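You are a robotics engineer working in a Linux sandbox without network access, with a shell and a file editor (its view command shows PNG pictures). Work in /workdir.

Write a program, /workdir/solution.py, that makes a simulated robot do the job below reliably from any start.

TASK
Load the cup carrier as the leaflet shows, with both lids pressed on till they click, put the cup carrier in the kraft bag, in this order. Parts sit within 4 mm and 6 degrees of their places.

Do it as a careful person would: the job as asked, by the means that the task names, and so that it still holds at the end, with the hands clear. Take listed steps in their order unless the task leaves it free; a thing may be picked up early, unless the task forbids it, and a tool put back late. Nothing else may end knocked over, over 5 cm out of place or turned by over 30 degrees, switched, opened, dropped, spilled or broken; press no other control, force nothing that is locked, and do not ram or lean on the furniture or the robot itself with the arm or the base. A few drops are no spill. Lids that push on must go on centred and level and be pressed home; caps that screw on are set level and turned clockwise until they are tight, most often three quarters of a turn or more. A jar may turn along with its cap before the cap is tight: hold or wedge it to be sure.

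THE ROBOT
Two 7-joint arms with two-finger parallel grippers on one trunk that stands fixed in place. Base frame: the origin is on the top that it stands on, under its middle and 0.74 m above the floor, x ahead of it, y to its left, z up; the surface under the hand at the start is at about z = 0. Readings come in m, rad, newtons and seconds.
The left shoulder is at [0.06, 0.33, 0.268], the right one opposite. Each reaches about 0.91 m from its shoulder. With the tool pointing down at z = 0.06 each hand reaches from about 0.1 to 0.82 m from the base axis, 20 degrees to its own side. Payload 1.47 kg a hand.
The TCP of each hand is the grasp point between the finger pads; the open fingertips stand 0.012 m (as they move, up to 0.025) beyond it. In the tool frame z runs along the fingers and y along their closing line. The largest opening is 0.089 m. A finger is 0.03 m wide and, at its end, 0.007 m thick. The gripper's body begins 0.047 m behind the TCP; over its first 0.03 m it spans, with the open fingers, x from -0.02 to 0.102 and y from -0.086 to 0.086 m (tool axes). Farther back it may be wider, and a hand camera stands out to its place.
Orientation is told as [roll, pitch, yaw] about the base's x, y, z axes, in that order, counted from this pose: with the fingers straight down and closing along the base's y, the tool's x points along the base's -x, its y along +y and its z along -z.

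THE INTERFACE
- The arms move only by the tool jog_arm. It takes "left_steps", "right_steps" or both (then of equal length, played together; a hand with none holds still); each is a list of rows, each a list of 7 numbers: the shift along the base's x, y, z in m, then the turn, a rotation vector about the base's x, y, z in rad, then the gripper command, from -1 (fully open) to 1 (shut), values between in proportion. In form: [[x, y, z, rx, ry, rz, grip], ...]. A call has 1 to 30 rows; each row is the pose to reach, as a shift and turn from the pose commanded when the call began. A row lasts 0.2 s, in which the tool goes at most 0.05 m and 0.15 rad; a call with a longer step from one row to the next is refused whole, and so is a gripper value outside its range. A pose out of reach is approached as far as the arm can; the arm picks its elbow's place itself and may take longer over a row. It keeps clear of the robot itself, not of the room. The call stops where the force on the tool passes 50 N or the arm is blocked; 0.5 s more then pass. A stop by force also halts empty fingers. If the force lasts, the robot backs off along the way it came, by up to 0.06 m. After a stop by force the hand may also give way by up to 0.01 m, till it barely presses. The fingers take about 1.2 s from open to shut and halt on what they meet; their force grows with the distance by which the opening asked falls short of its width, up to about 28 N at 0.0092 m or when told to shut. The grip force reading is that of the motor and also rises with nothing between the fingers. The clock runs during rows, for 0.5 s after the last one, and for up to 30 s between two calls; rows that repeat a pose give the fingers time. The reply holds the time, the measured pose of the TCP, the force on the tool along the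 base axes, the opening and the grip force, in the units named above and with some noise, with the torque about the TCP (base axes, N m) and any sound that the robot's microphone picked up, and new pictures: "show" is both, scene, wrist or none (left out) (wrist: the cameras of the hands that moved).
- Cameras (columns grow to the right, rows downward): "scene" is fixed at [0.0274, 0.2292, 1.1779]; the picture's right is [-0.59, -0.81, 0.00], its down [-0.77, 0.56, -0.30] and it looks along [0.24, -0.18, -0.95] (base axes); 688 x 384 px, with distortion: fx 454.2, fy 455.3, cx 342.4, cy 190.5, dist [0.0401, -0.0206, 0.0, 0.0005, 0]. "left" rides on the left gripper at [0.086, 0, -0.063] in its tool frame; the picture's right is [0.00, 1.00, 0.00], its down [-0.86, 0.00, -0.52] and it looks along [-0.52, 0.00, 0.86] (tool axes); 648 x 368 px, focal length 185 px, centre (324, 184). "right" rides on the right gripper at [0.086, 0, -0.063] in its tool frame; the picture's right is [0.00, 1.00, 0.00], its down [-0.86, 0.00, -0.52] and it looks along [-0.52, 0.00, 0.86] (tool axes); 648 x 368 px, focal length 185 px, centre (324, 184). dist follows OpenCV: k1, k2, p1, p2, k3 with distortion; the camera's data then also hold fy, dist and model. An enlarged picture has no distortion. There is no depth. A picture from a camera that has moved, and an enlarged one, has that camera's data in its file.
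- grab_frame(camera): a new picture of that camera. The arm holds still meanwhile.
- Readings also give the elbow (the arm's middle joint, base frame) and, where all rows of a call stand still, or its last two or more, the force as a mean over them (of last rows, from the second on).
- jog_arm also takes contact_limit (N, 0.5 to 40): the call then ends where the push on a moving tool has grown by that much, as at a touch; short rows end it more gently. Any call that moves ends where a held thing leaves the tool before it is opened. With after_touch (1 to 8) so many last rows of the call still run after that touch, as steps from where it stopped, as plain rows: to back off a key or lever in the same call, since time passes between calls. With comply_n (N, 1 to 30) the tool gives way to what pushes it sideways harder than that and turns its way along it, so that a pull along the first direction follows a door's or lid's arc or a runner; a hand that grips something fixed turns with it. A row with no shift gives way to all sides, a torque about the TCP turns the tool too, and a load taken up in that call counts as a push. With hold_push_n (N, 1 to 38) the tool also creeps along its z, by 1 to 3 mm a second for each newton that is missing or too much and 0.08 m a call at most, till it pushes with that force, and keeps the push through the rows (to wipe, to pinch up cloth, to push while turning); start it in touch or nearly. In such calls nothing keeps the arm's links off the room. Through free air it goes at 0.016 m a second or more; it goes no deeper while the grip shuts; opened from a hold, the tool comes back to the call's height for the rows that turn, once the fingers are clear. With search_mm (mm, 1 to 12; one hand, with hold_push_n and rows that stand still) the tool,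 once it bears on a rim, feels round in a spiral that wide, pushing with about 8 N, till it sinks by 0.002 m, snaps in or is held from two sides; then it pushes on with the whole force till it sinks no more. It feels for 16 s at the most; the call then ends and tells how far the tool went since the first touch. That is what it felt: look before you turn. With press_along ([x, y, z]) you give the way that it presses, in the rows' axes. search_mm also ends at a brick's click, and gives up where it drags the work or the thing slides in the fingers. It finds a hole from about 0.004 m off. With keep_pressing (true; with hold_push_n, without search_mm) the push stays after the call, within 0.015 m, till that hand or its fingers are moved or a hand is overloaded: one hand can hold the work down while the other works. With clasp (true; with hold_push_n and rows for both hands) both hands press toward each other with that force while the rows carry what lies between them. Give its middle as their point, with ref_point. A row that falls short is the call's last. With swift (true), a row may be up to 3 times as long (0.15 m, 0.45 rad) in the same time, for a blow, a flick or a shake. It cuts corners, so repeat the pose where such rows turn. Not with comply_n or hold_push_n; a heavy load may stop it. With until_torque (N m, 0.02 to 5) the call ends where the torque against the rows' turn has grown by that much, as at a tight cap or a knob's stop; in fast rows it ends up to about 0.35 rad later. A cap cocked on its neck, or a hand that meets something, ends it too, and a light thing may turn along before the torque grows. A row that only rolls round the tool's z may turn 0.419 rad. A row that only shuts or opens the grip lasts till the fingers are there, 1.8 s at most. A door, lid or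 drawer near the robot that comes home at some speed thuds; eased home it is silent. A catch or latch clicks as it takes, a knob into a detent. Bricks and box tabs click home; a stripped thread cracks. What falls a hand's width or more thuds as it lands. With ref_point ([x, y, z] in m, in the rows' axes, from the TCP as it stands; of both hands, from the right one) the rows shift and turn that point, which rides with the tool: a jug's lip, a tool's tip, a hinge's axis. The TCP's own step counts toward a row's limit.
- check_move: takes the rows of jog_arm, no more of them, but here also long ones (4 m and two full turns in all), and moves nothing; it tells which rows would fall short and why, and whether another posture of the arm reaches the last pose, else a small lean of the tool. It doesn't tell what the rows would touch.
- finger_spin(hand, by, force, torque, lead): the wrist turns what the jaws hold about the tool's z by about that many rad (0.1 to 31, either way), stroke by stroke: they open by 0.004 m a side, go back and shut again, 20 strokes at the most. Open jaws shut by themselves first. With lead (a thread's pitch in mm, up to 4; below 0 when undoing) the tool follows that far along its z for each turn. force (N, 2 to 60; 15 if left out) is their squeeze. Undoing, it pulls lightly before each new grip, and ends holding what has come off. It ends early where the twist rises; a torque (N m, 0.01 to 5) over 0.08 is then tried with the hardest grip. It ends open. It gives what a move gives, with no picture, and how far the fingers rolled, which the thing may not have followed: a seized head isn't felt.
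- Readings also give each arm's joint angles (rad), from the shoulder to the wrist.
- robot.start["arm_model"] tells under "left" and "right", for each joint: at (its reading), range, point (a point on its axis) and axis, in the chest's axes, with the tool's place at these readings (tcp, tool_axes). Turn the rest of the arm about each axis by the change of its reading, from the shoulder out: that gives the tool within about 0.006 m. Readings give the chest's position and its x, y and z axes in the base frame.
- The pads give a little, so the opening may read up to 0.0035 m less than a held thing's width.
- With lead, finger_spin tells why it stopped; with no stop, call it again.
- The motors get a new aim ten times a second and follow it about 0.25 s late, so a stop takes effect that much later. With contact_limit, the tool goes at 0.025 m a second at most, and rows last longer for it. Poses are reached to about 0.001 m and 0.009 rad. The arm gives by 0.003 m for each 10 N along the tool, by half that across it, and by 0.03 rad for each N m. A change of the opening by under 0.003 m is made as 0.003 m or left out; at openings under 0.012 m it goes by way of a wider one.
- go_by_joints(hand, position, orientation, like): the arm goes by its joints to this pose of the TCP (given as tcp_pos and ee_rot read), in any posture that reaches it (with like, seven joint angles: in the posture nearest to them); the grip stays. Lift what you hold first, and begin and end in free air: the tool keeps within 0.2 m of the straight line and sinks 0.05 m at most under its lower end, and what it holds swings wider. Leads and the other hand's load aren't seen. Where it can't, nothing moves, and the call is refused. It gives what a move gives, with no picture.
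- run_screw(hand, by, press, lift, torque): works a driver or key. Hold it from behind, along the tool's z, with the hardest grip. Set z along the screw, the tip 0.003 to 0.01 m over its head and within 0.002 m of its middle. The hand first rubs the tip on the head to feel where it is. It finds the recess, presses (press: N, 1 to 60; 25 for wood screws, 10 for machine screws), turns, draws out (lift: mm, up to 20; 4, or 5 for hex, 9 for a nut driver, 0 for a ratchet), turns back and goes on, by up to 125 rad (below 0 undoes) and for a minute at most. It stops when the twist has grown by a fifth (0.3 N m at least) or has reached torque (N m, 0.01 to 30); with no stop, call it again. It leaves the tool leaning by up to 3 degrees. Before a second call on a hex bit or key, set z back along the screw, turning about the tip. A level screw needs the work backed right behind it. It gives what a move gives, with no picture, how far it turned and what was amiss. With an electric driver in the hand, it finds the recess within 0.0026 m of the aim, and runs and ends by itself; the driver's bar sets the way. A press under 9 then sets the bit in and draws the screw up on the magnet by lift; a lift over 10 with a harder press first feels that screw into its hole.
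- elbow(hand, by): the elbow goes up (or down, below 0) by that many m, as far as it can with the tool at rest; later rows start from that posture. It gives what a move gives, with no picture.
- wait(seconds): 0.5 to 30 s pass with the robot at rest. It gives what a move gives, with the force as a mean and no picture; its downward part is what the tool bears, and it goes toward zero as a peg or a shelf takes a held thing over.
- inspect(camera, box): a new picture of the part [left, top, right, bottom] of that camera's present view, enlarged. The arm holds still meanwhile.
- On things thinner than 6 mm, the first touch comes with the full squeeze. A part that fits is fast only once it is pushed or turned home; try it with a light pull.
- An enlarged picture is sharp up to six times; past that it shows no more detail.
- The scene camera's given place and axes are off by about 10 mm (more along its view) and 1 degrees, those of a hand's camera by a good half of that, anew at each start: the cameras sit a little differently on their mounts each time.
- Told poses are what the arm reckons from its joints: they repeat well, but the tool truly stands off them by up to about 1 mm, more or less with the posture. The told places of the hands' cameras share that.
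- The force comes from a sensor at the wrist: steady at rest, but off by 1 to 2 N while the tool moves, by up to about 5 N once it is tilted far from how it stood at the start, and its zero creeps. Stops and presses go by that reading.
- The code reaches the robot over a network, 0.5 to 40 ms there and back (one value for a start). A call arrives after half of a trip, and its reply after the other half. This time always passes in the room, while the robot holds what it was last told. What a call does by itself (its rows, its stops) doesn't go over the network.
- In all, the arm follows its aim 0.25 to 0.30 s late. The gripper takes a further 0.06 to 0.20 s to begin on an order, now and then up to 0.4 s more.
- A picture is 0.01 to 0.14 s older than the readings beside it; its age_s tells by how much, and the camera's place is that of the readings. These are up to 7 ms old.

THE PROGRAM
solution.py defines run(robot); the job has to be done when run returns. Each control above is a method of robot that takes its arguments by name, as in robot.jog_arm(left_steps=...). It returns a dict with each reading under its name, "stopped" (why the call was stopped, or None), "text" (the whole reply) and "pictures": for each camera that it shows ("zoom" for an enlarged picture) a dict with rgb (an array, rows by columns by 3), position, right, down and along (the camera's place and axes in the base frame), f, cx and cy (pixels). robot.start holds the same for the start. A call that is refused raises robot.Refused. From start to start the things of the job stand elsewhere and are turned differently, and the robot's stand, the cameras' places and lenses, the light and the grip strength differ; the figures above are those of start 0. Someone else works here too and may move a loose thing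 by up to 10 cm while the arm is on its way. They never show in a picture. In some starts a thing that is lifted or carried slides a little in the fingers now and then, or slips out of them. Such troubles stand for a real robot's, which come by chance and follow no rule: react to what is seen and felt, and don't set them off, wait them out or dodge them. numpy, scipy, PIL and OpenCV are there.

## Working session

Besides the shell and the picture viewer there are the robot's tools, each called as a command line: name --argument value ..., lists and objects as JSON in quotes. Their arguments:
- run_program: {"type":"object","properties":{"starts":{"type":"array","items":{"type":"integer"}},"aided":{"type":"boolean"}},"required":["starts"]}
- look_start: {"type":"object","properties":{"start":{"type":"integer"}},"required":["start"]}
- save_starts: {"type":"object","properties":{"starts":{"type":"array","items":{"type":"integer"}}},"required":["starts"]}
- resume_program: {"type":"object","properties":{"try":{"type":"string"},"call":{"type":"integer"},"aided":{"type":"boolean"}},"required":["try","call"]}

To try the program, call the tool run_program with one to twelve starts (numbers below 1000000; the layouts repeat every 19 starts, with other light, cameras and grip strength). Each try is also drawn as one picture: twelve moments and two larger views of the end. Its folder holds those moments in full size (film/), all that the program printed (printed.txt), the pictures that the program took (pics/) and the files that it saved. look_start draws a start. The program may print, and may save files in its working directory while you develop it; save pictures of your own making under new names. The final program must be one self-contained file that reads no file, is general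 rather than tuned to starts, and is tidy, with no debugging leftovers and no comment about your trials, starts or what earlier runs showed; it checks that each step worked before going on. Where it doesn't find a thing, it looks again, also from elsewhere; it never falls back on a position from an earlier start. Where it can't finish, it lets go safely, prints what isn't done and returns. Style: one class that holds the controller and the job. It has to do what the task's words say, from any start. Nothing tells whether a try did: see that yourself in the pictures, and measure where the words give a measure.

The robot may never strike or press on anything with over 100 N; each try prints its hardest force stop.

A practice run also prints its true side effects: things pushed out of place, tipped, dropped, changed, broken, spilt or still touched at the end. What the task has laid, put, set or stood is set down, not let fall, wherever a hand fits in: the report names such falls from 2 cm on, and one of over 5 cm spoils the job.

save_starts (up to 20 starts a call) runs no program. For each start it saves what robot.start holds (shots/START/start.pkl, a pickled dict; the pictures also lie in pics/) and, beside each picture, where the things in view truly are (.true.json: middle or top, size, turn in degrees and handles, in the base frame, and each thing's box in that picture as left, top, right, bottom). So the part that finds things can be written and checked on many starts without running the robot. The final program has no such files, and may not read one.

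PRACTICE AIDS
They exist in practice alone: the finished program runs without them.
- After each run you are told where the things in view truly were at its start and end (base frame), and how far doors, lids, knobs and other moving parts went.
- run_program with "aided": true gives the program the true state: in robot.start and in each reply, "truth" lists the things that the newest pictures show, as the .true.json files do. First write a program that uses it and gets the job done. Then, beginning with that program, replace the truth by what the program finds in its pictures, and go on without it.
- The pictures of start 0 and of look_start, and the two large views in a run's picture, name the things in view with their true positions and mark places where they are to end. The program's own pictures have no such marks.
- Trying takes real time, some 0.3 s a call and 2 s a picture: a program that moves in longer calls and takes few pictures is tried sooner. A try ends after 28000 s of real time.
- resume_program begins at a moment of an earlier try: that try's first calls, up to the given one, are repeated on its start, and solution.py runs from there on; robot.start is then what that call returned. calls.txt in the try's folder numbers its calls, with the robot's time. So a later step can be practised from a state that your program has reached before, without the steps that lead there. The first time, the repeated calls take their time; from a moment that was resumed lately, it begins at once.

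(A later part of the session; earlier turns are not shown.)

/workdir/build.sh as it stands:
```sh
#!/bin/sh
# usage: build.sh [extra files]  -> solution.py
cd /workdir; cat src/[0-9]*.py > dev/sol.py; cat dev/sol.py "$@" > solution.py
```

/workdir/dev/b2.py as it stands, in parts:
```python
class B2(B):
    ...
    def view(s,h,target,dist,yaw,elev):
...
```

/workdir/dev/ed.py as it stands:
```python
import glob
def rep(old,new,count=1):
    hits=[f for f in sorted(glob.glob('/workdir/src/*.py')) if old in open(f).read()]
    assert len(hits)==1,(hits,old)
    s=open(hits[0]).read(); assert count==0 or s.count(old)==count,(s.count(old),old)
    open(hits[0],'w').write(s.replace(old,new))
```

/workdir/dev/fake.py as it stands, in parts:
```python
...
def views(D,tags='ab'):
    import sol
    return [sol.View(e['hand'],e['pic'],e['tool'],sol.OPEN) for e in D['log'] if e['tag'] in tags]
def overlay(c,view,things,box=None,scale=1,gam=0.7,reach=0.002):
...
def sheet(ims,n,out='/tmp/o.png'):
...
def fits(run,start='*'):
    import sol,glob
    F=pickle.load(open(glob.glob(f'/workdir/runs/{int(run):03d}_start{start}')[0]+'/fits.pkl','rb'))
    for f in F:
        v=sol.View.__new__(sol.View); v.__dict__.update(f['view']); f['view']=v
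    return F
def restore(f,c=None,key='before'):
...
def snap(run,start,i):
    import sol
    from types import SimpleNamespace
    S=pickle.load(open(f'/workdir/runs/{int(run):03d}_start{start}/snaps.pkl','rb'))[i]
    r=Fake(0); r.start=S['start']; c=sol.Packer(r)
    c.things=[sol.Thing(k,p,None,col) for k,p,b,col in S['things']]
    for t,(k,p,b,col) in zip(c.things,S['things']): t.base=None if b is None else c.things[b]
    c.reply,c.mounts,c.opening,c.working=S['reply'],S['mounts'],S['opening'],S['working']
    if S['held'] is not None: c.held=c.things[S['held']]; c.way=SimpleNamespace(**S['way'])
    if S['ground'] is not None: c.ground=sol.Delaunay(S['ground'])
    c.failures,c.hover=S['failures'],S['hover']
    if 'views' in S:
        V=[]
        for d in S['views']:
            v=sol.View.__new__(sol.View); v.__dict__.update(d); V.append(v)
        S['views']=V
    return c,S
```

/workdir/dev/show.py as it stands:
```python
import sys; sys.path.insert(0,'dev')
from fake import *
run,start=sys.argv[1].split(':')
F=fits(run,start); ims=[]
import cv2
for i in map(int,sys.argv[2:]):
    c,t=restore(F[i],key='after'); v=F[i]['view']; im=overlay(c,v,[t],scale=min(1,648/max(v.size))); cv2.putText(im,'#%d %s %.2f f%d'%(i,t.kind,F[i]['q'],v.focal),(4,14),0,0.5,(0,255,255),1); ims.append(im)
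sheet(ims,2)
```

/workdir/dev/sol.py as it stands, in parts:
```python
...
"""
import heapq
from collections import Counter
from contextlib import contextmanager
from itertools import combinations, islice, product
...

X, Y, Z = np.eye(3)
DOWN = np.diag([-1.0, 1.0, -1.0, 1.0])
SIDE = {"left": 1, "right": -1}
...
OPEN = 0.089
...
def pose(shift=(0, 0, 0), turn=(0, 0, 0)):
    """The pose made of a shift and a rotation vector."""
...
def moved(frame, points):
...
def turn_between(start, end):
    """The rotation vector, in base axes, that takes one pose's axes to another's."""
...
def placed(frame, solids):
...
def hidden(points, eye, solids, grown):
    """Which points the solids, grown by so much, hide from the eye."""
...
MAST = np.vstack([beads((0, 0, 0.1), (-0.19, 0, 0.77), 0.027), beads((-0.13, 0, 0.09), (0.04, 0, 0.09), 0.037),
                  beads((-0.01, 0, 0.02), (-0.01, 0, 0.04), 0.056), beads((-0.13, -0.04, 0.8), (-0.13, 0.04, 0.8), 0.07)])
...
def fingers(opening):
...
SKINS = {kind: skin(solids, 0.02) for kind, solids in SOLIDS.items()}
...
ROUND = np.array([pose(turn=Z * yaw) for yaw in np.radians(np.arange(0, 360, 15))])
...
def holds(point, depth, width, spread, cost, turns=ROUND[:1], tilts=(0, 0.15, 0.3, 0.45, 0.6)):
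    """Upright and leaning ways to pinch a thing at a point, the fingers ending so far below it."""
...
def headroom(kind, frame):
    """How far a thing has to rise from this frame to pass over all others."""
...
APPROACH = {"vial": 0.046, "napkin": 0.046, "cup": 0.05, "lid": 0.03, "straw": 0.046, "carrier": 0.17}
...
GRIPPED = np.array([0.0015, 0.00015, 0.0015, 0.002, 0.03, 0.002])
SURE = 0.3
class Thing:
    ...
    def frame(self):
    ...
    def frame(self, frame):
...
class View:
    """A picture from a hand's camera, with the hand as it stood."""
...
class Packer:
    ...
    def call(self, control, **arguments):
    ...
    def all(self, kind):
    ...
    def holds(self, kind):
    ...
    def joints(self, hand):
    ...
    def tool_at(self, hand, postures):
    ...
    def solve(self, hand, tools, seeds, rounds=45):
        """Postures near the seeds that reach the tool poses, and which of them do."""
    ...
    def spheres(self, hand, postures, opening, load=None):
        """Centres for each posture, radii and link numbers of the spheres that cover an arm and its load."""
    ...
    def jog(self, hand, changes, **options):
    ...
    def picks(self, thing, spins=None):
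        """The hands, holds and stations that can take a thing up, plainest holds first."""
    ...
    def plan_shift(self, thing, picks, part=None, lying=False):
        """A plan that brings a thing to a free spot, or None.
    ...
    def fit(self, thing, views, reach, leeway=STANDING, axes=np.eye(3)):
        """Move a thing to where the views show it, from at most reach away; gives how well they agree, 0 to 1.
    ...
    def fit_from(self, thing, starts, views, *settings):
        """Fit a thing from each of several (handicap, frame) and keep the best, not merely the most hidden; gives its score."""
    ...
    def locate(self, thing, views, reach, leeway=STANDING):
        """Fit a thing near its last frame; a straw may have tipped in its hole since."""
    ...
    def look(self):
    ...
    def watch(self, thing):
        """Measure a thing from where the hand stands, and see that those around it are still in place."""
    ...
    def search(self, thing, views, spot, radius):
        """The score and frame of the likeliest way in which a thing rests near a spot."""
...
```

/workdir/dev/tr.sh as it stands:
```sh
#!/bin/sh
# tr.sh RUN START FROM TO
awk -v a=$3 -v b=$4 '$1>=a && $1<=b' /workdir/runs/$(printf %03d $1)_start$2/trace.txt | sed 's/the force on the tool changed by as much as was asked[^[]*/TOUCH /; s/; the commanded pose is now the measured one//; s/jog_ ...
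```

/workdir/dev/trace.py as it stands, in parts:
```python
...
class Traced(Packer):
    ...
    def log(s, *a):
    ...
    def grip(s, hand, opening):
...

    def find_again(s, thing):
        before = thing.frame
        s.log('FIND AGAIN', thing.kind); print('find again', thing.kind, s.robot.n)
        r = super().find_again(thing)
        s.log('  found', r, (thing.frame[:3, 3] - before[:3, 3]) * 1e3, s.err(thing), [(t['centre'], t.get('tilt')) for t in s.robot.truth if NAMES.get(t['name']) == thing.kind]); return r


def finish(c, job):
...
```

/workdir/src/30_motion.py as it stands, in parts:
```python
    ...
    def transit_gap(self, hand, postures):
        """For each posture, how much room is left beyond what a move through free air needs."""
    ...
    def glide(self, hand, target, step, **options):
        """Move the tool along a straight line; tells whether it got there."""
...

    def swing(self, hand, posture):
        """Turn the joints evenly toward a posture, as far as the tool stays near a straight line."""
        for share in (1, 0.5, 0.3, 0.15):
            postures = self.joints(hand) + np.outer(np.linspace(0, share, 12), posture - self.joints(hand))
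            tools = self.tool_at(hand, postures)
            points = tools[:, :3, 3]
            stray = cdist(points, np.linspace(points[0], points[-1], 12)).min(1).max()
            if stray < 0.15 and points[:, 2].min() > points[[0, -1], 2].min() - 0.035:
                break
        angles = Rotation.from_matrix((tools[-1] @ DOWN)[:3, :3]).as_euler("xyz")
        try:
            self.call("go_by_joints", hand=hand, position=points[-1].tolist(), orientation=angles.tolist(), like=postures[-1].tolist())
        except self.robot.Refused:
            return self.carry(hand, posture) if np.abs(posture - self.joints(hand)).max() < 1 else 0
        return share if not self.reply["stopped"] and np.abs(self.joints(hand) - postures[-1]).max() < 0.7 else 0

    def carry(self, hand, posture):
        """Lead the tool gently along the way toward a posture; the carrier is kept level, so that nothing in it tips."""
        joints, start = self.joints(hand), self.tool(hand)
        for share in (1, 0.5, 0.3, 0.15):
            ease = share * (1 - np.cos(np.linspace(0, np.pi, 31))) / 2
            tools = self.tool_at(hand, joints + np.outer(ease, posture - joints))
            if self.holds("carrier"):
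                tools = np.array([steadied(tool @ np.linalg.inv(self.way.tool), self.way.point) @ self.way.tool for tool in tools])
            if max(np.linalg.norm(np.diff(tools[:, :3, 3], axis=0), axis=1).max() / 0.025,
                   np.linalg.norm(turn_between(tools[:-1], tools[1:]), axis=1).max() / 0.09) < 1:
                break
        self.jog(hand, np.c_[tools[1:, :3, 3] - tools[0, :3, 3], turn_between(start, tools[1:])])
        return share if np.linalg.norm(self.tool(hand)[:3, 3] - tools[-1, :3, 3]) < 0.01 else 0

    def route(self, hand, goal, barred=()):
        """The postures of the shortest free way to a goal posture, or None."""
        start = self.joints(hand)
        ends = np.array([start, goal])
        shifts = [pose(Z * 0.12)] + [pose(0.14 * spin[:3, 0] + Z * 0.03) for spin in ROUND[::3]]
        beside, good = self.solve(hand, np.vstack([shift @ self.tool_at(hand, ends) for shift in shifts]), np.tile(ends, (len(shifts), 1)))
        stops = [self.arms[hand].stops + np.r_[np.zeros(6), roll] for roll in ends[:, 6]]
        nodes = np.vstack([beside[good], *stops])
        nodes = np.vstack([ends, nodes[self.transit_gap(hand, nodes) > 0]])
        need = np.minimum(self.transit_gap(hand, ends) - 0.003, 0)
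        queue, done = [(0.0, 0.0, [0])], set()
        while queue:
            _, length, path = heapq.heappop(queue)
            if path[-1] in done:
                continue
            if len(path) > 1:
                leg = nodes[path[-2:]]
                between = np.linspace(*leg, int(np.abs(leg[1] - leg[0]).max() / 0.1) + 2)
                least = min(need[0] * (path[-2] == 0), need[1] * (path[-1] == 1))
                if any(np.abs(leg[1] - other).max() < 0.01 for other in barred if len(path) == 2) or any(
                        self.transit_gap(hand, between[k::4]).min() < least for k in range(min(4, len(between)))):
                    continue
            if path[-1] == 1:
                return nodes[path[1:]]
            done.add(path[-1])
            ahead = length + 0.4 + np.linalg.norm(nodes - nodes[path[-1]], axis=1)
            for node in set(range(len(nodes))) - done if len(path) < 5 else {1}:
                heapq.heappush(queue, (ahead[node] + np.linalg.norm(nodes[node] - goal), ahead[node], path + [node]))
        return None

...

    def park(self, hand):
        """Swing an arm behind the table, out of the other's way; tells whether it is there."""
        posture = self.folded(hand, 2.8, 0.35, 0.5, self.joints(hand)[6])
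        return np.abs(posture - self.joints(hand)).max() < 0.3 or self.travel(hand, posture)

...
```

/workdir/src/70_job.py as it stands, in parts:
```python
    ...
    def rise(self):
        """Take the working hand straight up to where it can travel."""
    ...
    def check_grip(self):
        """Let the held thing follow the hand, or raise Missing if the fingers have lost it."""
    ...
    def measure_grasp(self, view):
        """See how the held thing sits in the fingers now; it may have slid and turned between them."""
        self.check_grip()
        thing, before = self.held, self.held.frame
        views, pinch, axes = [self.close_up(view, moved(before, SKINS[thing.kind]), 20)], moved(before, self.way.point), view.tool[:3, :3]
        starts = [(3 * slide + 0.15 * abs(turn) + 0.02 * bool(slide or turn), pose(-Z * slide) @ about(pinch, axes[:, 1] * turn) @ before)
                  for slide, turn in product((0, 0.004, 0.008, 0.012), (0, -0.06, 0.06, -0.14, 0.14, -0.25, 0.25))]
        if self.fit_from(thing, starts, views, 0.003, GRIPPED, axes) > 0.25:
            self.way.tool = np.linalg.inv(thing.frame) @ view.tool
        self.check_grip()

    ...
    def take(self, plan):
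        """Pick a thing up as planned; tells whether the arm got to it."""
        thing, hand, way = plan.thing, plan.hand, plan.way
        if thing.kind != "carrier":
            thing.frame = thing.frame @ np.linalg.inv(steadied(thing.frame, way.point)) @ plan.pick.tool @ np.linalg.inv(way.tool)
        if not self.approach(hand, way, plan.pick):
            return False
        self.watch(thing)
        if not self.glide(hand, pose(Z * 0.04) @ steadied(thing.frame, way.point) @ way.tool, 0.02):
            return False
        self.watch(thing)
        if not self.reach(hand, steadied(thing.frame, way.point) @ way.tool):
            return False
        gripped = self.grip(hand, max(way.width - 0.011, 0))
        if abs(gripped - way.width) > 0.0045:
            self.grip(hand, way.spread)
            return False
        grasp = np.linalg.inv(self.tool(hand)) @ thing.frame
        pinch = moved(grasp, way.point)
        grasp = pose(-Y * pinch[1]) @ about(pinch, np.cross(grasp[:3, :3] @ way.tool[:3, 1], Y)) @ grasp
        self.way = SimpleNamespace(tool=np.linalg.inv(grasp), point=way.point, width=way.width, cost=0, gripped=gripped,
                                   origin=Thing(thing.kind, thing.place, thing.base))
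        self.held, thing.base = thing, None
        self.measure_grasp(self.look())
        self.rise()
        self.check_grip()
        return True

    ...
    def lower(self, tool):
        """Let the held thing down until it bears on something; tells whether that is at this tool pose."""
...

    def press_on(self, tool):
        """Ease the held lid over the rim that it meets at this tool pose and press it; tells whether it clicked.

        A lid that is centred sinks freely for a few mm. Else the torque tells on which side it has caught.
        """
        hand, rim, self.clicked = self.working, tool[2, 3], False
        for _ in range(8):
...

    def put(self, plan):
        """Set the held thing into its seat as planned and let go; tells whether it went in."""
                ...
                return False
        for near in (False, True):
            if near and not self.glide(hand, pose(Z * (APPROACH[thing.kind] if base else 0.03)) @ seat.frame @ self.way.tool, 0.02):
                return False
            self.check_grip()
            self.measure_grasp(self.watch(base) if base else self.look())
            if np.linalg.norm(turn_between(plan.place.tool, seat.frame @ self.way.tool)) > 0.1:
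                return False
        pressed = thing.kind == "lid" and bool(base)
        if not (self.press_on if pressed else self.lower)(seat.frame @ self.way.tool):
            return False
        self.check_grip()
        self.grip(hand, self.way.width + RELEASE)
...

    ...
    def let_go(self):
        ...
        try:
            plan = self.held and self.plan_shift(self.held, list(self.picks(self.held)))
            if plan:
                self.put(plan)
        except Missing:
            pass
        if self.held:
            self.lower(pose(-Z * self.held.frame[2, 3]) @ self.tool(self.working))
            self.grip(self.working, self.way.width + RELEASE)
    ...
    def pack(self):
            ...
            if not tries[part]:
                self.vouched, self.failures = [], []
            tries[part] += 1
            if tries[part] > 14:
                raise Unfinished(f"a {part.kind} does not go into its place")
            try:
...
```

```bash
cd /workdir && cat > /tmp/e1.py <<'E'
import sys,re; sys.path.insert(0,'dev')
from ed import rep
s=open('src/30_motion.py').read()
a=s.index('    def swing('); b=s.index('    def carry(')
s=s[:a]+'''    def swing(self, hand, posture):
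        """Turn the joints evenly toward a posture, while the tool stays near a straight line; gives the share of the way made."""
        for share in (1, 0.5, 0.3, 0.15):
            postures = self.joints(hand) + np.outer(np.linspace(0, share, 12), posture - self.joints(hand))
            tools = self.tool_at(hand, postures)
            points = tools[:, :3, 3]
            stray = cdist(points, np.linspace(points[0], points[-1], 12)).min(1).max()
            if stray < 0.15 and points[:, 2].min() > points[[0, -1], 2].min() - 0.035:
                angles = Rotation.from_matrix((tools[-1] @ DOWN)[:3, :3]).as_euler("xyz").tolist()
                with suppress(self.robot.Refused):
                    self.call("go_by_joints", hand=hand, position=points[-1].tolist(), orientation=angles, like=postures[-1].tolist())
                    return share if not self.reply["stopped"] and np.abs(self.joints(hand) - postures[-1]).max() < 0.7 else 0
        return self.carry(hand, posture) if np.abs(posture - self.joints(hand)).max() < 1 else 0

'''+s[b:]
a=s.index('    def route('); b=s.index('    def park(')
s=s[:a]+'''    def free_share(self, hand, start, end, least=0.0):
        """The share of the even way from one posture to another on which the transit gap stays above the least."""
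        count = int(np.abs(end - start).max() / 0.1) + 1
        gaps = self.transit_gap(hand, np.linspace(start, end, count + 1)[1:])
        return np.argmax(np.r_[gaps < least, True]) / count

    def plain_stops(self, hand, ends):
        """Postures at which a way between two others may turn: above or beside them, or drawn in high."""
        shifts = [pose(Z * 0.12)] + [pose(0.14 * spin[:3, 0] + Z * 0.03) for spin in ROUND[::3]]
        beside, good = self.solve(hand, np.vstack([shift @ self.tool_at(hand, ends) for shift in shifts]), np.tile(ends, (len(shifts), 1)))
        return np.vstack([beside[good], *(self.arms[hand].stops + np.r_[np.zeros(6), roll] for roll in ends[:, 6])])

    def winding_stops(self, hand, ends, need):
        """The postures along a winding way between two others: a tree of free legs grows from each until they meet."""
        arm, trees = self.arms[hand], [[[end]] for end in ends]

        def grow(side, aim):
            path = min(trees[side], key=lambda path: np.linalg.norm(path[-1] - aim))
            share = self.free_share(hand, path[-1], aim, need[side] * (len(path) == 1))
            tip = path[-1] + (aim - path[-1]) * (share if share == 1 else 0.7 * share)
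            if share and self.transit_gap(hand, tip[None])[0] > 0.002:
                trees[side].append(path + [tip])
                return share
            return 0

        for side in (0, 1) * 600:
            aim = trees[side][self.chance.integers(len(trees[side]))][-1] + self.chance.normal(0, 0.4, 7)
            if grow(side, np.clip(aim, arm.low + 0.15, arm.high - 0.15)) and grow(1 - side, trees[side][-1][-1]) == 1:
                return np.array(trees[0][-1] + trees[1][-1])
        return ends

    def route(self, hand, ends, need, stops, barred):
        """The postures after the first on the shortest free way between two, by some of the stops; or None."""
        nodes = np.vstack([ends, stops[self.transit_gap(hand, stops) > 0]])
        queue, done = [(0.0, 0.0, [0])], set()
        while queue:
            _, length, path = heapq.heappop(queue)
            leg = nodes[path[-2:]]
            if path[-1] in done or len(path) > 1 and (
                    any(np.abs(leg - other).max() < 0.2 for other in barred)
                    or self.free_share(hand, *leg, min(need[0] * (path[-2] == 0), need[1] * (path[-1] == 1))) < 1):
                continue
            if path[-1] == 1:
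                return nodes[path[1:]]
            done.add(path[-1])
            ahead = length + 0.4 + np.linalg.norm(nodes - nodes[path[-1]], axis=1)
            for node in set(range(len(nodes))) - done:
                heapq.heappush(queue, (ahead[node] + np.linalg.norm(nodes[node] - ends[1]), ahead[node], path + [node]))
        return None

    def travel(self, hand, goal):
        """Take an arm through free air to a posture; tells whether it got there."""
        barred, way = [], goal[None]
        for _ in range(24):
            ends = np.array([self.joints(hand), goal])
            need = np.minimum(self.transit_gap(hand, ends) - 0.003, 0)
            way = self.route(hand, ends, need, np.vstack([way[:-1], self.plain_stops(hand, ends)]), barred)
            if way is None:
                way = self.route(hand, ends, need, self.winding_stops(hand, ends, need), barred)
            if way is None:
                break
            share = (self.carry if self.holds("carrier") else self.swing)(hand, way[0])
            if self.held:
                self.check_grip()
            if share == 1 and len(way) == 1:
                return True
            if share == 0:
                barred.append([ends[0], way[0]])
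            way = way[int(share == 1):]
        return False

'''+s[b:]
open('src/30_motion.py','w').write(s)
rep('from contextlib import contextmanager','from contextlib import contextmanager, suppress')
rep('import heapq\n','import heapq\nimport warnings\n')
rep('X, Y, Z = np.eye(3)','warnings.filterwarnings("ignore", "Gimbal lock")\n\nX, Y, Z = np.eye(3)')
rep('''        self.vouched, self.failures = [], []

''','''        self.vouched, self.failures = [], []
        self.chance = np.random.default_rng(0)

''')
rep('''        try:
            plan = self.held and self.plan_shift(self.held, list(self.picks(self.held)))
            if plan:
                self.put(plan)
        except Missing:
            pass
''','''        with suppress(Missing):
            plan = self.held and self.plan_shift(self.held, list(self.picks(self.held)))
            if plan:
                self.put(plan)
''')
# held measure
rep('''0.02 * bool(slide or turn)''','''0.08 * bool(slide or turn)''')
rep('''        if self.fit_from(thing, starts, views, 0.003, GRIPPED, axes) > 0.25:''','''        if self.fit(thing, views, 0.003, GRIPPED, axes) > 0.7 or self.fit_from(thing, starts, views, 0.003, GRIPPED, axes) > 0.22:''')
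rep('''        self.measure_grasp(self.look())
        self.rise()
        self.check_grip()''','''        self.rise()
        self.check_grip()''')
rep('''        for near in (False, True):
            if near and not self.glide(hand, pose(Z * (APPROACH[thing.kind] if base else 0.03)) @ seat.frame @ self.way.tool, 0.02):
                return False
            self.check_grip()
            self.measure_grasp(self.watch(base) if base else self.look())
            if np.linalg.norm(turn_between(plan.place.tool, seat.frame @ self.way.tool)) > 0.1:
                return False
        pressed = thing.kind == "lid" and bool(base)
        if not (self.press_on if pressed else self.lower)(seat.frame @ self.way.tool):
            return False
''','''        over, points = pose(Z * (APPROACH[thing.kind] if base else 0.03)), SKINS[thing.kind]
        for _ in range(4):
            self.check_grip()
            self.measure_grasp(self.watch(base) if base else self.look())
            tool = seat.frame @ self.way.tool
            if np.linalg.norm(turn_between(plan.place.tool, tool)) > 0.1 or not self.glide(hand, over @ tool, 0.02):
                return False
            if np.abs(moved(thing.frame, points) - moved(over @ seat.frame, points)).max() < 0.003:
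                break
        pressed = thing.kind == "lid" and bool(base)
        if not (self.press_on if pressed else self.insert if seat.socketed else self.lower)(tool):
            return False
''')
rep('''    def press_on(self, tool):''','''    def insert(self, tool):
        """Lower the held thing into its hole, trying a little to each side where it meets the rim; tells whether it went in."""
        for aside in 0.0016 * ROUND[[0, 12, 4, 16, 8, 20], :3, 0]:
            if self.lower(tool):
                return True
            self.check_grip()
            if abs(self.held.frame[2, 3] - 0.05) > 0.006:
                break
        return False

    def press_on(self, tool):''')
E
python3 /tmp/e1.py && grep -n "def insert" -A12 src/70_job.py
```

```text
76:    def insert(self, tool):
77-        """Lower the held thing into its hole, trying a little to each side where it meets the rim; tells whether it went in."""
78-        for aside in 0.0016 * ROUND[[0, 12, 4, 16, 8, 20], :3, 0]:
79-            if self.lower(tool):
80-                return True
81-            self.check_grip()
82-            if abs(self.held.frame[2, 3] - 0.05) > 0.006:
83-                break
84-        return False
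85-
86-    def press_on(self, tool):
87-        """Ease the held lid over the rim that it meets at this tool pose and press it; tells whether it clicked.
88-
```

```bash
cd /workdir && cat > /tmp/e2.py <<'E'
import sys,re; sys.path.insert(0,'dev')
from ed import rep
rep('''        for aside in 0.0016 * ROUND[[0, 12, 4, 16, 8, 20], :3, 0]:
            if self.lower(tool):
                return True
            self.check_grip()
            if abs(self.held.frame[2, 3] - 0.05) > 0.006:
                break
        return False
''','''        for aside in NUDGES:
            self.glide(self.working, pose(aside + Z * APPROACH[self.held.kind]) @ tool, 0.01)
            if self.lower(pose(aside) @ tool):
                return True
            self.check_grip()
            if abs(self.held.frame[2, 3] - PLATE) > 0.006:
                break
        return False
''')
rep('''# The carrier comes down between''','''PLATE = 0.05
NUDGES = np.vstack([Z * 0, 0.0016 * ROUND[[0, 12, 4, 16, 8, 20], :3, 0]])
# The carrier comes down between''')
E
python3 /tmp/e2.py && ./build.sh dev/trace.py && cat > /tmp/t1.py <<'E'
import sys,time; sys.path.insert(0,'dev')
from fake import *; from sol import *
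for run,st,i in ((36,4,3),(36,4,5),(36,4,7),(36,24,12)):
  for seed in range(3):
    c,S=snap(run,st,i); h,g=S['hand'],S['goal']; q=c.joints(h); c.chance=np.random.default_rng(seed)
    ends=np.array([q,g]); need=np.minimum(c.transit_gap(h, ends) - 0.003, 0)
    t=time.time(); w=c.route(h,ends,need,c.plain_stops(h,ends),[]); t1=time.time()-t
    t=time.time(); st_=c.winding_stops(h,ends,need); t2=time.time()-t
    w2=c.route(h,ends,need,st_,[])
    print(i,w is not None,'%.1f %.1f'%(t1,t2),len(st_),None if w2 is None else [c.tool_at(h,x)[0,:3,3] for x in w2])
E
python3 /tmp/t1.py
```

```text
3 False 0.9 0.2 12 [array([0.092, 0.079, 0.359]), array([-0.101,  0.086,  0.336]), array([-0.067,  0.113,  0.294])]
3 False 0.9 0.1 9 [array([0.02 , 0.107, 0.419]), array([-0.067,  0.113,  0.294])]
3 False 0.9 0.6 11 [array([-0.14 ,  0.119,  0.436]), array([-0.185,  0.119,  0.366]), array([-0.067,  0.113,  0.294])]
5 False 0.8 0.1 8 [array([0.097, 0.028, 0.23 ]), array([-0.1  ,  0.087,  0.338]), array([-0.067,  0.113,  0.294])]
5 False 0.8 0.1 9 [array([0.02 , 0.113, 0.413]), array([-0.067,  0.113,  0.294])]
5 False 0.8 0.4 9 [array([ 0.047, -0.131,  0.769]), array([-0.009,  0.096,  0.385]), array([-0.067,  0.113,  0.294])]
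7 False 4.4 0.4 20 [array([0.058, 0.216, 0.202]), array([0.043, 0.001, 0.489]), array([0.207, 0.461, 0.591]), array([0.181, 0.478, 0.6  ]), array([-0.27 ,  0.447,  0.5  ])]
7 False 4.3 1.0 15 [array([-0.091,  0.364,  0.611]), array([-0.199,  0.131,  0.937]), array([-0.27 ,  0.447,  0.5  ])]
7 False 4.3 1.2 17 [array([-0.092,  0.177,  0.213]), array([-0.098,  0.236,  0.294]), array([0.253, 0.388, 0.608]), array([-0.028,  0.432,  0.636]), array([-0.27 ,  0.447,  0.5  ])]
12 True 0.0 0.0 4 [array([ 0.262, -0.031,  0.314])]
12 True 0.0 0.0 4 [array([ 0.262, -0.031,  0.314])]
12 True 0.0 0.0 4 [array([ 0.262, -0.031,  0.314])]
```

```bash
cd /workdir && grep -h -B3 "MISSING \['" runs/036*/trace.txt | grep "fit#" | awk '{ if ($7+0<0.31) print }' ; for s in 6 13 23 24 32; do grep -H "wide" runs/036_start$s/trace.txt | awk '$7+0<0.31' | cut -c1-120; done
```

```text
 259   383    fit#68 wide lid q 0.03 n 129 d [-0.2 -0.  -0. ] [ 0. -0. -0.] err [-1.5  0.6  0. ] tilt 0.0/0
 437   602    fit#169 wide lid q 0.10 n 125 d [1.7 0.9 0. ] [-0. -0.  0.] err [-76.9 -12.1   0. ] tilt 0.0/0
 144   199    fit#64 wide cup q 0.22 n 198 d [ 1.9  2.1 -0. ] [-0.  -0.   0.1] err [ 2.5  1.8 -0.5] tilt 0.0/0
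 195   294    fit#66 wide lid q 0.03 n 129 d [ 3.4  0.9 -0. ] [-0. -0.  0.] err [ 2.6  1.2 -0. ] tilt 0.0/0
 214   318    fit#66 wide cup q 0.22 n 207 d [-0.4  0.9  0. ] [ 0. -0.  0.] err [ 0.1  0.2 -0.5] tilt 0.0/0
runs/036_start6/trace.txt: 571   745    fit#209 wide bag q 0.31 n 69 d [-0.8 -0.7 -0. ] [-0.   0.   0.1] err [ 0.6 -0.6 
runs/036_start13/trace.txt: 259   383    fit#68 wide lid q 0.03 n 129 d [-0.2 -0.  -0. ] [ 0. -0. -0.] err [-1.5  0.6  0
runs/036_start13/trace.txt: 283   439    fit#71 wide lid q 0.04 n 129 d [-0.1  3.1 -0. ] [-0.  0. -0.] err [-1.   4.5  0
runs/036_start13/trace.txt: 437   602    fit#169 wide lid q 0.10 n 125 d [1.7 0.9 0. ] [-0. -0.  0.] err [-76.9 -12.1   
runs/036_start23/trace.txt: 140   196    fit#60 wide cup q 0.31 n 207 d [0.1 0.5 0. ] [-0. -0.  0.] err [ 0.6  0.2 -0.5]
runs/036_start23/trace.txt: 144   199    fit#64 wide cup q 0.22 n 198 d [ 1.9  2.1 -0. ] [-0.  -0.   0.1] err [ 2.5  1.8
runs/036_start23/trace.txt: 167   226    fit#66 wide cup q 0.32 n 207 d [0.2 0.3 0. ] [-0. -0.  0.] err [ 0.7  0.2 -0.5]
runs/036_start23/trace.txt: 171   229    fit#70 wide cup q 0.20 n 189 d [ 1.7  2.2 -0. ] [-0.  -0.   0.2] err [ 2.2  2.1
runs/036_start23/trace.txt: 224   303    fit#101 wide lid q 0.35 n 111 d [ 0.  -0.2 -0. ] [ 0.  0. -0.] err [ 0.1 -0.7  
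runs/036_start32/trace.txt: 195   294    fit#66 wide lid q 0.03 n 129 d [ 3.4  0.9 -0. ] [-0. -0.  0.] err [ 2.6  1.2 -0
runs/036_start32/trace.txt: 219   349    fit#69 wide lid q 0.03 n 129 d [ 1.6  1.5 -0. ] [-0.  0.  0.] err [ 0.5  1.7 -0
```

```bash
cd /workdir && python3 - <<'E'
import sys; sys.path.insert(0,'dev')
from fake import *
ims=[]
for r,s,i in ((36,13,68),(36,4,66),(36,23,64),(36,6,209)):
    f=fits(r,s)[i]; c,t=restore(f,key='before'); ims.append(overlay(c,f['view'],[t]))
sheet(ims,2)
E
```

```text
(no output)
```

View /tmp/o.png

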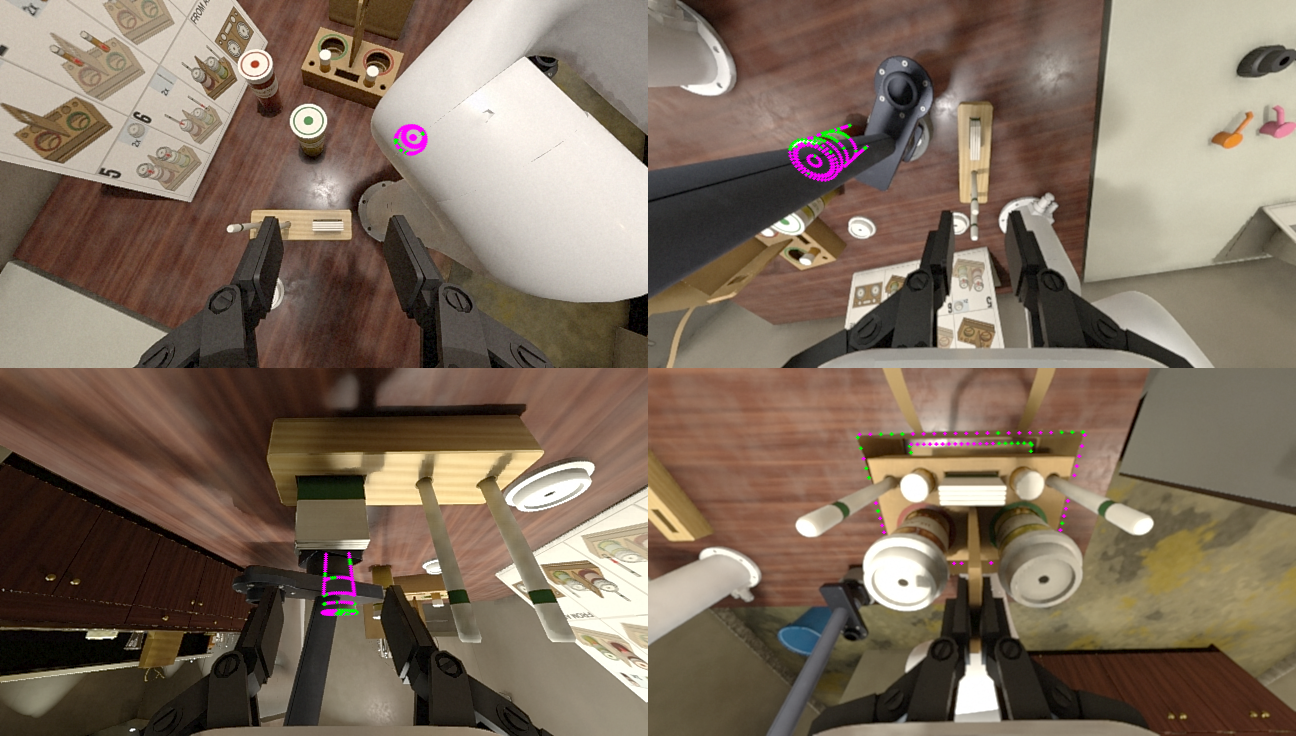

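```bash
cd /workdir && python3 - <<'E'
import sys,glob; sys.path.insert(0,'dev')
from fake import *; from sol import *
for d in sorted(glob.glob('runs/03[3456]_*')):
    try: F=fits(int(d[5:8]),d.split('start')[1])
    except Exception as e: continue
    last=[f for f in F if f['kind']=='bag'][-5:]
    print(d[5:],' '.join('%d:%.2f(%.0f,%.1f)'%(f['call'],f['q'],f['view'].tool[2,3]*1e3,1e3*np.linalg.norm((f['after']-f['before'])[:3,3])) for f in last))
E
dev/tr.sh 36 6 196 235
```

```text
033_start10 398:0.63(346,0.3) 403:0.80(369,0.8) 417:0.59(368,0.7) 421:0.66(348,0.2) 427:0.58(368,1.2)
033_start13 374:0.78(188,1.1) 388:0.73(253,1.4) 474:0.64(369,0.7) 478:0.69(349,0.8) 484:0.62(369,4.4)
033_start17 418:0.78(252,0.4) 525:0.74(344,0.5) 544:0.69(368,2.5) 548:0.67(348,0.6) 554:0.71(367,3.7)
033_start4 133:0.66(270,0.3) 145:0.68(270,1.1) 164:0.58(269,1.5) 176:0.62(269,1.6)
033_start6 179:0.71(270,0.5) 191:0.64(270,1.3) 196:0.69(368,1.3)
033_start8 397:0.86(212,1.7) 404:0.81(345,0.8) 424:0.66(368,0.3) 428:0.76(350,0.6) 434:0.75(369,1.5)
034_start19 381:0.74(252,0.8) 455:0.61(369,0.4) 469:0.55(368,0.9) 473:0.61(350,1.0) 479:0.63(368,1.3)
034_start20 412:0.65(368,1.5) 416:0.67(218,2.2) 427:0.37(369,0.9) 431:0.43(349,2.1) 437:0.71(369,3.7)
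034_start22 336:0.76(252,0.9) 355:0.79(252,1.8) 437:0.60(367,0.9) 441:0.65(348,0.5) 447:0.67(366,1.5)
034_start24 
034_start26 405:0.54(368,1.0) 409:0.60(219,1.5) 421:0.66(369,0.9) 425:0.68(348,0.4) 431:0.68(368,1.4)
034_start28 402:0.80(255,1.1) 469:0.66(369,0.6) 484:0.67(369,0.4) 488:0.69(348,0.6) 494:0.72(369,3.5)
034_start30 427:0.64(345,0.9) 432:0.72(368,0.4) 447:0.58(369,1.1) 451:0.67(347,1.3) 457:0.61(369,2.9)
034_start31 166:0.78(368,0.4) 170:0.75(218,2.0) 456:0.65(368,0.7) 460:0.61(349,0.9) 466:0.67(368,1.5)
034_start33 423:0.68(345,0.9) 480:0.46(368,0.8) 484:0.50(349,0.5) 490:0.64(368,2.0)
034_start34 451:0.62(369,0.9) 488:0.66(368,1.0) 502:0.63(369,2.3) 506:0.64(347,0.2) 512:0.65(369,4.3)
034_start35 395:0.68(368,0.9) 399:0.74(218,0.7) 410:0.56(368,0.6) 414:0.58(349,0.3) 420:0.61(367,2.0)
034_start37 127:0.77(270,1.2) 366:0.67(345,0.6) 417:0.53(368,6.7) 421:0.62(349,1.4) 427:0.71(368,1.8)
035_start26 410:0.58(368,0.8) 414:0.48(219,2.4) 428:0.56(444,1.3) 432:0.80(349,0.3) 438:0.57(469,1.9)
036_start13 510:0.76(189,1.2) 524:0.76(252,1.5) 616:0.56(444,1.9) 620:0.55(348,1.4) 626:0.59(468,1.6)
036_start23 199:0.72(369,0.6) 203:0.66(218,0.9) 448:0.64(444,1.6) 452:0.69(349,1.2) 458:0.72(470,2.0)
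036_start24 544:0.41(444,1.3) 548:0.54(354,1.3) 554:0.46(468,3.2)
036_start32 391:0.78(252,1.5) 414:0.64(344,3.0) 483:0.50(444,0.8) 487:0.57(349,0.5) 493:0.65(470,0.6)
036_start4 133:0.68(270,0.1) 145:0.65(270,0.8) 164:0.57(268,1.5) 176:0.56(268,1.4)
036_start6 455:0.53(254,1.1) 474:0.51(254,1.4) 567:0.46(445,2.0) 571:0.31(349,1.1) 577:0.55(470,3.5)
 197   289    fit#29 zoom carrier q 0.84 n 296 d [0.  0.2 0.4] [ 0.   0.  -0.1] err [-0.3 -0.2 -0.1] tilt 0.0/0
 201   292    fit#31 zoom carrier q 0.85 n 284 d [0.  0.1 0.1] [ 0.  -0.  -0.1] err [-0.6  0.1 -0.4] tilt 0.0/0
 206   297    fit#32 HELD carrier q 0.85 d [-0.2 -0.3  0.1] [-0.1  0.1  0.1] err [-0.4 -0.1 -0.6] tilt 0.1/0
 207   298    stop row 5 (left hand): the held thing left the tool [] [330.1 -57.  259.2] [0.0, 0.2, -0.2] 0.0
 207   298   MISSING ['carrier']
 208   300 FIND AGAIN carrier
 232   326   snap#2 search carrier
 232   326   search 0.68 (array([341.7, -49.7,  -0. ]), '0') 0s
 232   326   found True [20.3 18.2  0. ] err [-1.3  0.3 -0.5] tilt 0.0/0 [([0.343, -0.05, 0.089], 0)]
 233   327   snap#3 advance vial
 233   327 TAKE vial right lean 34 margins 1.00 0.95 [179.1 234.2  -0. ] -> carrier
```

```bash
cd /workdir && cat > /tmp/e3.py <<'E'
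import sys,re; sys.path.insert(0,'dev')
from ed import rep
rep('''    """A picture from a hand's camera, with the hand as it stood."""

    def __init__(self, hand, picture, tool, opening):
        self.hand, self.tool, self.fingers = hand, tool, placed(tool, fingers(opening))
''','''    """A picture from a hand's camera, with the tool, the fingers and the spheres round the robot as they stood."""

    def __init__(self, hand, picture, tool, jaws, body):
        self.hand, self.tool, self.jaws, self.body = hand, tool, jaws, body
''')
rep('''(others + view.fingers, 0.001)):
            if len(edges):
                edges = edges[~hidden(moved(frame, edges["point"]), eye, solids, grown)]
        return edges
''','''(others + view.jaws, 0.001)):
            if len(edges):
                edges = edges[~hidden(moved(frame, edges["point"]), eye, solids, grown)]
        rays, centres = moved(frame, edges["point"]) - eye, view.body[:, :3] - eye
        nearest = np.clip(centres @ rays.T / (rays ** 2).sum(1), 0, 1)[..., None] * rays
        return edges[(np.linalg.norm(nearest - centres[:, None], axis=2) > view.body[:, 3:]).all(0)]
''')
rep('''        return View(hand, self.robot.grab_frame(camera=hand)["pictures"][hand], self.tool(hand), self.reply[hand + "_grip_width"])
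''','''        covers = [self.spheres(side, self.joints(side), OPEN) for side in SIDE]
        body = np.vstack([MAST] + [np.c_[centres[0], radii][links < 7] for centres, radii, links in covers])
        jaws = placed(self.tool(hand), fingers(self.reply[hand + "_grip_width"]))
        return View(hand, self.robot.grab_frame(camera=hand)["pictures"][hand], self.tool(hand), jaws, body)
''')
rep('''["pictures"]["zoom"], view.tool, self.reply[view.hand + "_grip_width"])''','''["pictures"]["zoom"], view.tool, view.jaws, view.body)''')
rep('''        if self.locate(thing, views, reach, leeway) > SURE:
            return True''','''        if self.locate(thing, views, reach, leeway) > SURE - 0.08 * (thing.kind == "bag"):
            return True''')
rep('''        up = headroom(self.held.kind, tool @ np.linalg.inv(self.way.tool)) if self.held else self.hover - tool[2, 3]
''','''        up = max(self.hover - tool[2, 3], headroom(self.held.kind, tool @ np.linalg.inv(self.way.tool)) if self.held else 0)
''')
E
python3 /tmp/e3.py && ./build.sh dev/trace.py && python3 - <<'E'
import re
s=open('/workdir/dev/fake.py').read()
s=s.replace("return [sol.View(e['hand'],e['pic'],e['tool'],sol.OPEN) for","return [sol.View(e['hand'],e['pic'],e['tool'],sol.placed(e['tool'],sol.fingers(sol.OPEN)),sol.MAST) for")
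s=s.replace("v.__dict__.update(f['view']); f['view']=v","v.__dict__.update(f['view']); f['view']=old(v)")
s=s.replace("v.__dict__.update(d); V.append(v)","v.__dict__.update(d); V.append(old(v))")
s+='''
def old(v):
    import sol
    if not hasattr(v,'jaws'): v.jaws=v.fingers; v.body=sol.MAST
    return v
'''
open('/workdir/dev/fake.py','w').write(s)
E
python3 dev/show.py 36:4 66
```

```text
(no output)
```

run_program --starts '[4,13,38,39]' --aided true

```text
start 4: the program ran to its end; ended at 613 s after 471 calls; force stops 0; side effects: none; picture: runs/037_start4/film.png
truly, at the start (base frame, m): cup carrier middle [0.37, -0.136, 0.089], turned 51.0 degrees; black tea cup middle [0.064, -0.073, 0.058], turned -42.0 degrees; syrup vial middle [0.12, 0.086, 0.035], turned 19.0 degrees; green tea cup middle [0.211, -0.102, 0.058], turned -24.0 degrees; syrup vial middle [0.24, 0.066, 0.035], turned -78.0 degrees; paper-wrapped straw middle [0.043, 0.172, 0.08], turned -60.0 degrees; paper-wrapped straw middle [0.0, 0.147, 0.08], turned -60.0 degrees; napkin bundle middle [-0.064, 0.109, 0.05], turned -150.0 degrees; sip lid middle [0.292, -0.006, 0.01], turned -129.0 degrees; sip lid middle [0.158, 0.19, 0.01], turned -42.0 degrees; kraft bag middle [0.473, -0.319, 0.075]; leaflet middle [0.415, 0.233, 0.133], turned -43.0 degrees
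truly, at the end (base frame, m): cup carrier middle [0.471, -0.322, 0.089], turned 135.0 degrees; black tea cup middle [0.521, -0.346, 0.07], turned -11.0 degrees; syrup vial middle [0.41, -0.312, 0.047], turned 63.0 degrees; green tea cup middle [0.445, -0.272, 0.07], turned -171.0 degrees; syrup vial middle [0.48, -0.384, 0.047], turned -169.0 degrees; paper-wrapped straw middle [0.501, -0.404, 0.087], turned -101.0 degrees; paper-wrapped straw middle [0.388, -0.29, 0.087], turned -16.0 degrees; napkin bundle middle [0.445, -0.348, 0.057], turned -45.0 degrees; sip lid middle [0.521, -0.346, 0.132], turned -143.0 degrees; sip lid middle [0.445, -0.272, 0.132], turned -116.0 degrees; kraft bag middle [0.473, -0.323, 0.075]
shifted carrier 235

start 13: the program ran to its end; ended at 626 s after 465 calls; force stops 0; side effects: none; picture: runs/037_start13/film.png
truly, at the start (base frame, m): cup carrier middle [0.264, 0.013, 0.089], turned -171.0 degrees; black tea cup middle [0.386, 0.186, 0.058], turned -62.0 degrees; syrup vial middle [0.12, 0.574, 0.035], turned 135.0 degrees; green tea cup middle [0.26, 0.252, 0.058], turned -32.0 degrees; syrup vial middle [0.381, 0.425, 0.035], turned 130.0 degrees; paper-wrapped straw middle [0.287, 0.444, 0.08], turned -69.0 degrees; paper-wrapped straw middle [0.241, 0.426, 0.08], turned -69.0 degrees; napkin bundle middle [0.17, 0.399, 0.05], turned -159.0 degrees; sip lid middle [0.061, 0.158, 0.01], turned 154.0 degrees; sip lid middle [0.233, 0.561, 0.01], turned -73.0 degrees; kraft bag middle [0.259, -0.21, 0.075]
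truly, at the end (base frame, m): cup carrier middle [0.257, -0.212, 0.089], turned -90.0 degrees; black tea cup middle [0.24, -0.159, 0.07], turned -33.0 degrees; syrup vial middle [0.295, -0.163, 0.047], turned -180.0 degrees; green tea cup middle [0.239, -0.263, 0.07], turned -16.0 degrees; syrup vial middle [0.294, -0.261, 0.047], turned -4.0 degrees; paper-wrapped straw middle [0.294, -0.132, 0.087], turned 75.0 degrees; paper-wrapped straw middle [0.293, -0.292, 0.087], turned 90.0 degrees; napkin bundle middle [0.294, -0.211, 0.057], turned 90.0 degrees; sip lid middle [0.239, -0.263, 0.132], turned -86.0 degrees; sip lid middle [0.24, -0.159, 0.132], turned -163.0 degrees; kraft bag middle [0.256, -0.207, 0.075]
shifted carrier 155

start 38: the program ran to its end; ended at 566 s after 461 calls; force stops 0; side effects: none; picture: runs/037_start38/film.png
truly, at the start (base frame, m): cup carrier middle [0.266, -0.155, 0.089], turned -20.0 degrees; black tea cup middle [0.265, 0.016, 0.058], turned -67.0 degrees; syrup vial middle [0.437, 0.349, 0.035], turned 159.0 degrees; green tea cup middle [0.176, 0.115, 0.058], turned 2.0 degrees; syrup vial middle [0.171, 0.26, 0.035], turned -115.0 degrees; paper-wrapped straw middle [0.409, 0.272, 0.08], turned -74.0 degrees; paper-wrapped straw middle [0.361, 0.258, 0.08], turned -74.0 degrees; napkin bundle middle [0.289, 0.238, 0.05], turned -164.0 degrees; sip lid middle [0.406, 0.027, 0.01], turned -129.0 degrees; sip lid middle [0.007, 0.131, 0.01], turned -161.0 degrees; kraft bag middle [0.259, -0.41, 0.075]; straw stand middle [0.337, 0.251, 0.02], turned -164.0 degrees
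truly, at the end (base frame, m): cup carrier middle [0.256, -0.41, 0.089], turned -90.0 degrees; black tea cup middle [0.238, -0.358, 0.07], turned -5.0 degrees; syrup vial middle [0.294, -0.361, 0.047], turned -126.0 degrees; green tea cup middle [0.239, -0.462, 0.07], turned 2.0 degrees; syrup vial middle [0.294, -0.459, 0.047], turned -175.0 degrees; paper-wrapped straw middle [0.293, -0.331, 0.087], turned 60.0 degrees; paper-wrapped straw middle [0.293, -0.49, 0.087], turned 30.0 degrees; napkin bundle middle [0.295, -0.41, 0.057], turned -90.0 degrees; sip lid middle [0.239, -0.462, 0.132], turned 171.0 degrees; sip lid middle [0.238, -0.358, 0.132], turned 18.0 degrees; kraft bag middle [0.259, -0.408, 0.075]
find again stand 255

start 39: the program ran to its end; ended at 563 s after 448 calls; force stops 0; side effects: none; picture: runs/037_start39/film.png
truly, at the start (base frame, m): cup carrier middle [0.315, -0.249, 0.089], turned -103.0 degrees; black tea cup middle [0.352, -0.047, 0.058], turned 69.0 degrees; syrup vial middle [0.094, 0.166, 0.035], turned -49.0 degrees; green tea cup middle [0.244, 0.286, 0.058], turned -59.0 degrees; syrup vial middle [0.365, 0.191, 0.035], turned -105.0 degrees; paper-wrapped straw middle [0.423, 0.115, 0.08], turned -84.0 degrees; paper-wrapped straw middle [0.373, 0.109, 0.08], turned -84.0 degrees; napkin bundle middle [0.298, 0.101, 0.05], turned -174.0 degrees; sip lid middle [0.075, -0.171, 0.01], turned 110.0 degrees; sip lid middle [0.24, -0.079, 0.01], turned 123.0 degrees; kraft bag middle [0.259, -0.51, 0.075]
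truly, at the end (base frame, m): cup carrier middle [0.256, -0.509, 0.089], turned 90.0 degrees; black tea cup middle [0.272, -0.561, 0.07], turned -156.0 degrees; syrup vial middle [0.219, -0.558, 0.047], turned -125.0 degrees; green tea cup middle [0.274, -0.457, 0.07], turned 0.0 degrees; syrup vial middle [0.219, -0.461, 0.047], turned 104.0 degrees; paper-wrapped straw middle [0.22, -0.43, 0.087], turned 165.0 degrees; paper-wrapped straw middle [0.219, -0.589, 0.087], turned 92.0 degrees; napkin bundle middle [0.218, -0.509, 0.057], turned -90.0 degrees; sip lid middle [0.272, -0.561, 0.132], turned 170.0 degrees; sip lid middle [0.274, -0.457, 0.132], turned -117.0 degrees; kraft bag middle [0.257, -0.51, 0.075]
```

```bash
cd /workdir && dev/tr.sh 37 38 245 285; python3 - <<'E'
import glob,re
for f in sorted(glob.glob('/workdir/runs/037*/trace.txt')):
    for l in open(f):
        if re.search('STRAIGHTEN|NOT|SHORT|REFUSED|force|travel',l) and 'changed by as much' not in l: print(f[14:26],l.strip()[:150])
E
```

```text
 246   299    fit#103 zoom cup q 0.91 n 173 d [-0.4  0.9  1.5] [-0.3 -0.1 -0. ] err [ 1.4 -0.6  2. ] tilt 0.3/0
 246   299   done [ 51.  -17.1  13.5] lean 0.3
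 246   299   snap#5 advance lid
 246   299 TAKE lid left lean 0 margins 1.00 0.75 [406.6  27.5   0. ] -> cup
 251   304    fit#107 zoom lid q 0.67 n 121 d [ 0.9 -0.8  0.4] [ 0. -0. -0.] err [ 1.2 -0.2  0.4] tilt 0.0/0
 254   307    fit#108 wide stand q 0.15 n 31 d [-1.5  1.5  0. ] [ 0.  -0.   0.9] err [ 0.1  0.9 -0. ] tilt 0.0/0
 254   307   MISSING ['stand']
 255   309 FIND AGAIN stand
 275   326   found True [-0.7  1.6 -0. ] err [ 1.  1. -0.] tilt 0.0/0 [([0.337, 0.251, 0.02], 0)]
 275   326   snap#6 advance lid
 275   326 TAKE lid left lean 0 margins 1.00 0.75 [406.4  27.    0. ] -> cup
 280   335    fit#113 zoom lid q 0.67 n 121 d [-0.1 -0.7  0.2] [ 0. -0.  0.] err [ 1.2 -0.   0.2] tilt 0.0/0
 283   339    fit#114 wide stand q 0.14 n 31 d [ 0.3 -0.9 -0. ] [ 0.  -0.   0.3] err [ 1.2  0.2 -0. ] tilt 0.0/0
 284   339    fit#116 zoom lid q 0.65 n 125 d [ 0.8 -0.3  1.3] [-0. -0. -0.] err [ 1.4 -0.5  1.3] tilt 0.0/0
037_start13/ 458   614 STRAIGHTEN True 5 calls
037_start13/ 463   621 STRAIGHTEN True 5 calls
037_start38/ 454   556 STRAIGHTEN True 5 calls
037_start38/ 459   561 STRAIGHTEN True 5 calls
037_start39/ 436   549 STRAIGHTEN False 10 calls
037_start39/ 441   553 STRAIGHTEN True 5 calls
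037_start39/ 446   558 STRAIGHTEN True 5 calls
037_start4/t 464   602 STRAIGHTEN True 5 calls
037_start4/t 469   608 STRAIGHTEN True 5 calls
```

```bash
cd /workdir && cat > dev/drop.py <<'E'


KINDS = ('vial', 'napkin', 'cup', 'lid', 'straw')


class Dropper(Traced):
    def __init__(s, robot):
        super().__init__(robot)
        s.dropped, s.plan_now = set(), None
        s.rng = np.random.default_rng(int(robot.start['pictures']['left']['rgb'].sum()) + SEED if 'pictures' in robot.start else SEED)

    def take(s, plan):
        s.plan_now = plan
        try: return super().take(plan)
        finally: s.plan_now = None

    def rise(s):
        t, hand, rng = s.held, s.working, s.rng
        if not (t and s.plan_now and t.kind in KINDS and t not in s.dropped): return super().rise()
        s.dropped.add(t)
        h = rng.uniform(0.06, 0.26); a = rng.uniform(0, 2 * np.pi); v = np.array([np.cos(a), np.sin(a), 0])
        if h > 0.19:
            super().rise()
            s.carry(hand, s.joints(hand) + rng.uniform(0.1, 0.5) * (s.plan_now.place.above - s.joints(hand)) * np.array([1, 1, 1, 1, 0.3, 0.3, 0.1]))
        else: s.glide(hand, pose(Z * h) @ s.tool(hand), 0.02)
        s.check_grip()
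        s.log('FORCED DROP', t.kind, t.frame[:3, 3] * 1e3); print('drop', t.kind, round(t.frame[2, 3], 2), s.robot.n)
        s.opening[hand] = min(s.way.width + 0.015, OPEN)
        s.jog(hand, [np.r_[k * 0.008 * v, k * 0.04 * np.cross(v, Z)] for k in (1, 2, 3, 4)])
        s.grip(hand, min(s.way.width + 0.015, OPEN)); s.grip(hand, max(s.way.width - 0.011, 0))


SEED = 0


def run(robot):
    c = Dropper(robot); finish(c, c.work)
E
sed -i 's/^    def find_again(s, thing):/    def push(s, thing):\n        s.log("PUSH", thing.kind); print("push", thing.kind, s.robot.n); super().push(thing)\n\n    def find_again(s, thing):/' dev/trace.py && ./build.sh dev/trace.py dev/drop.py
```

```text
(no output)
```

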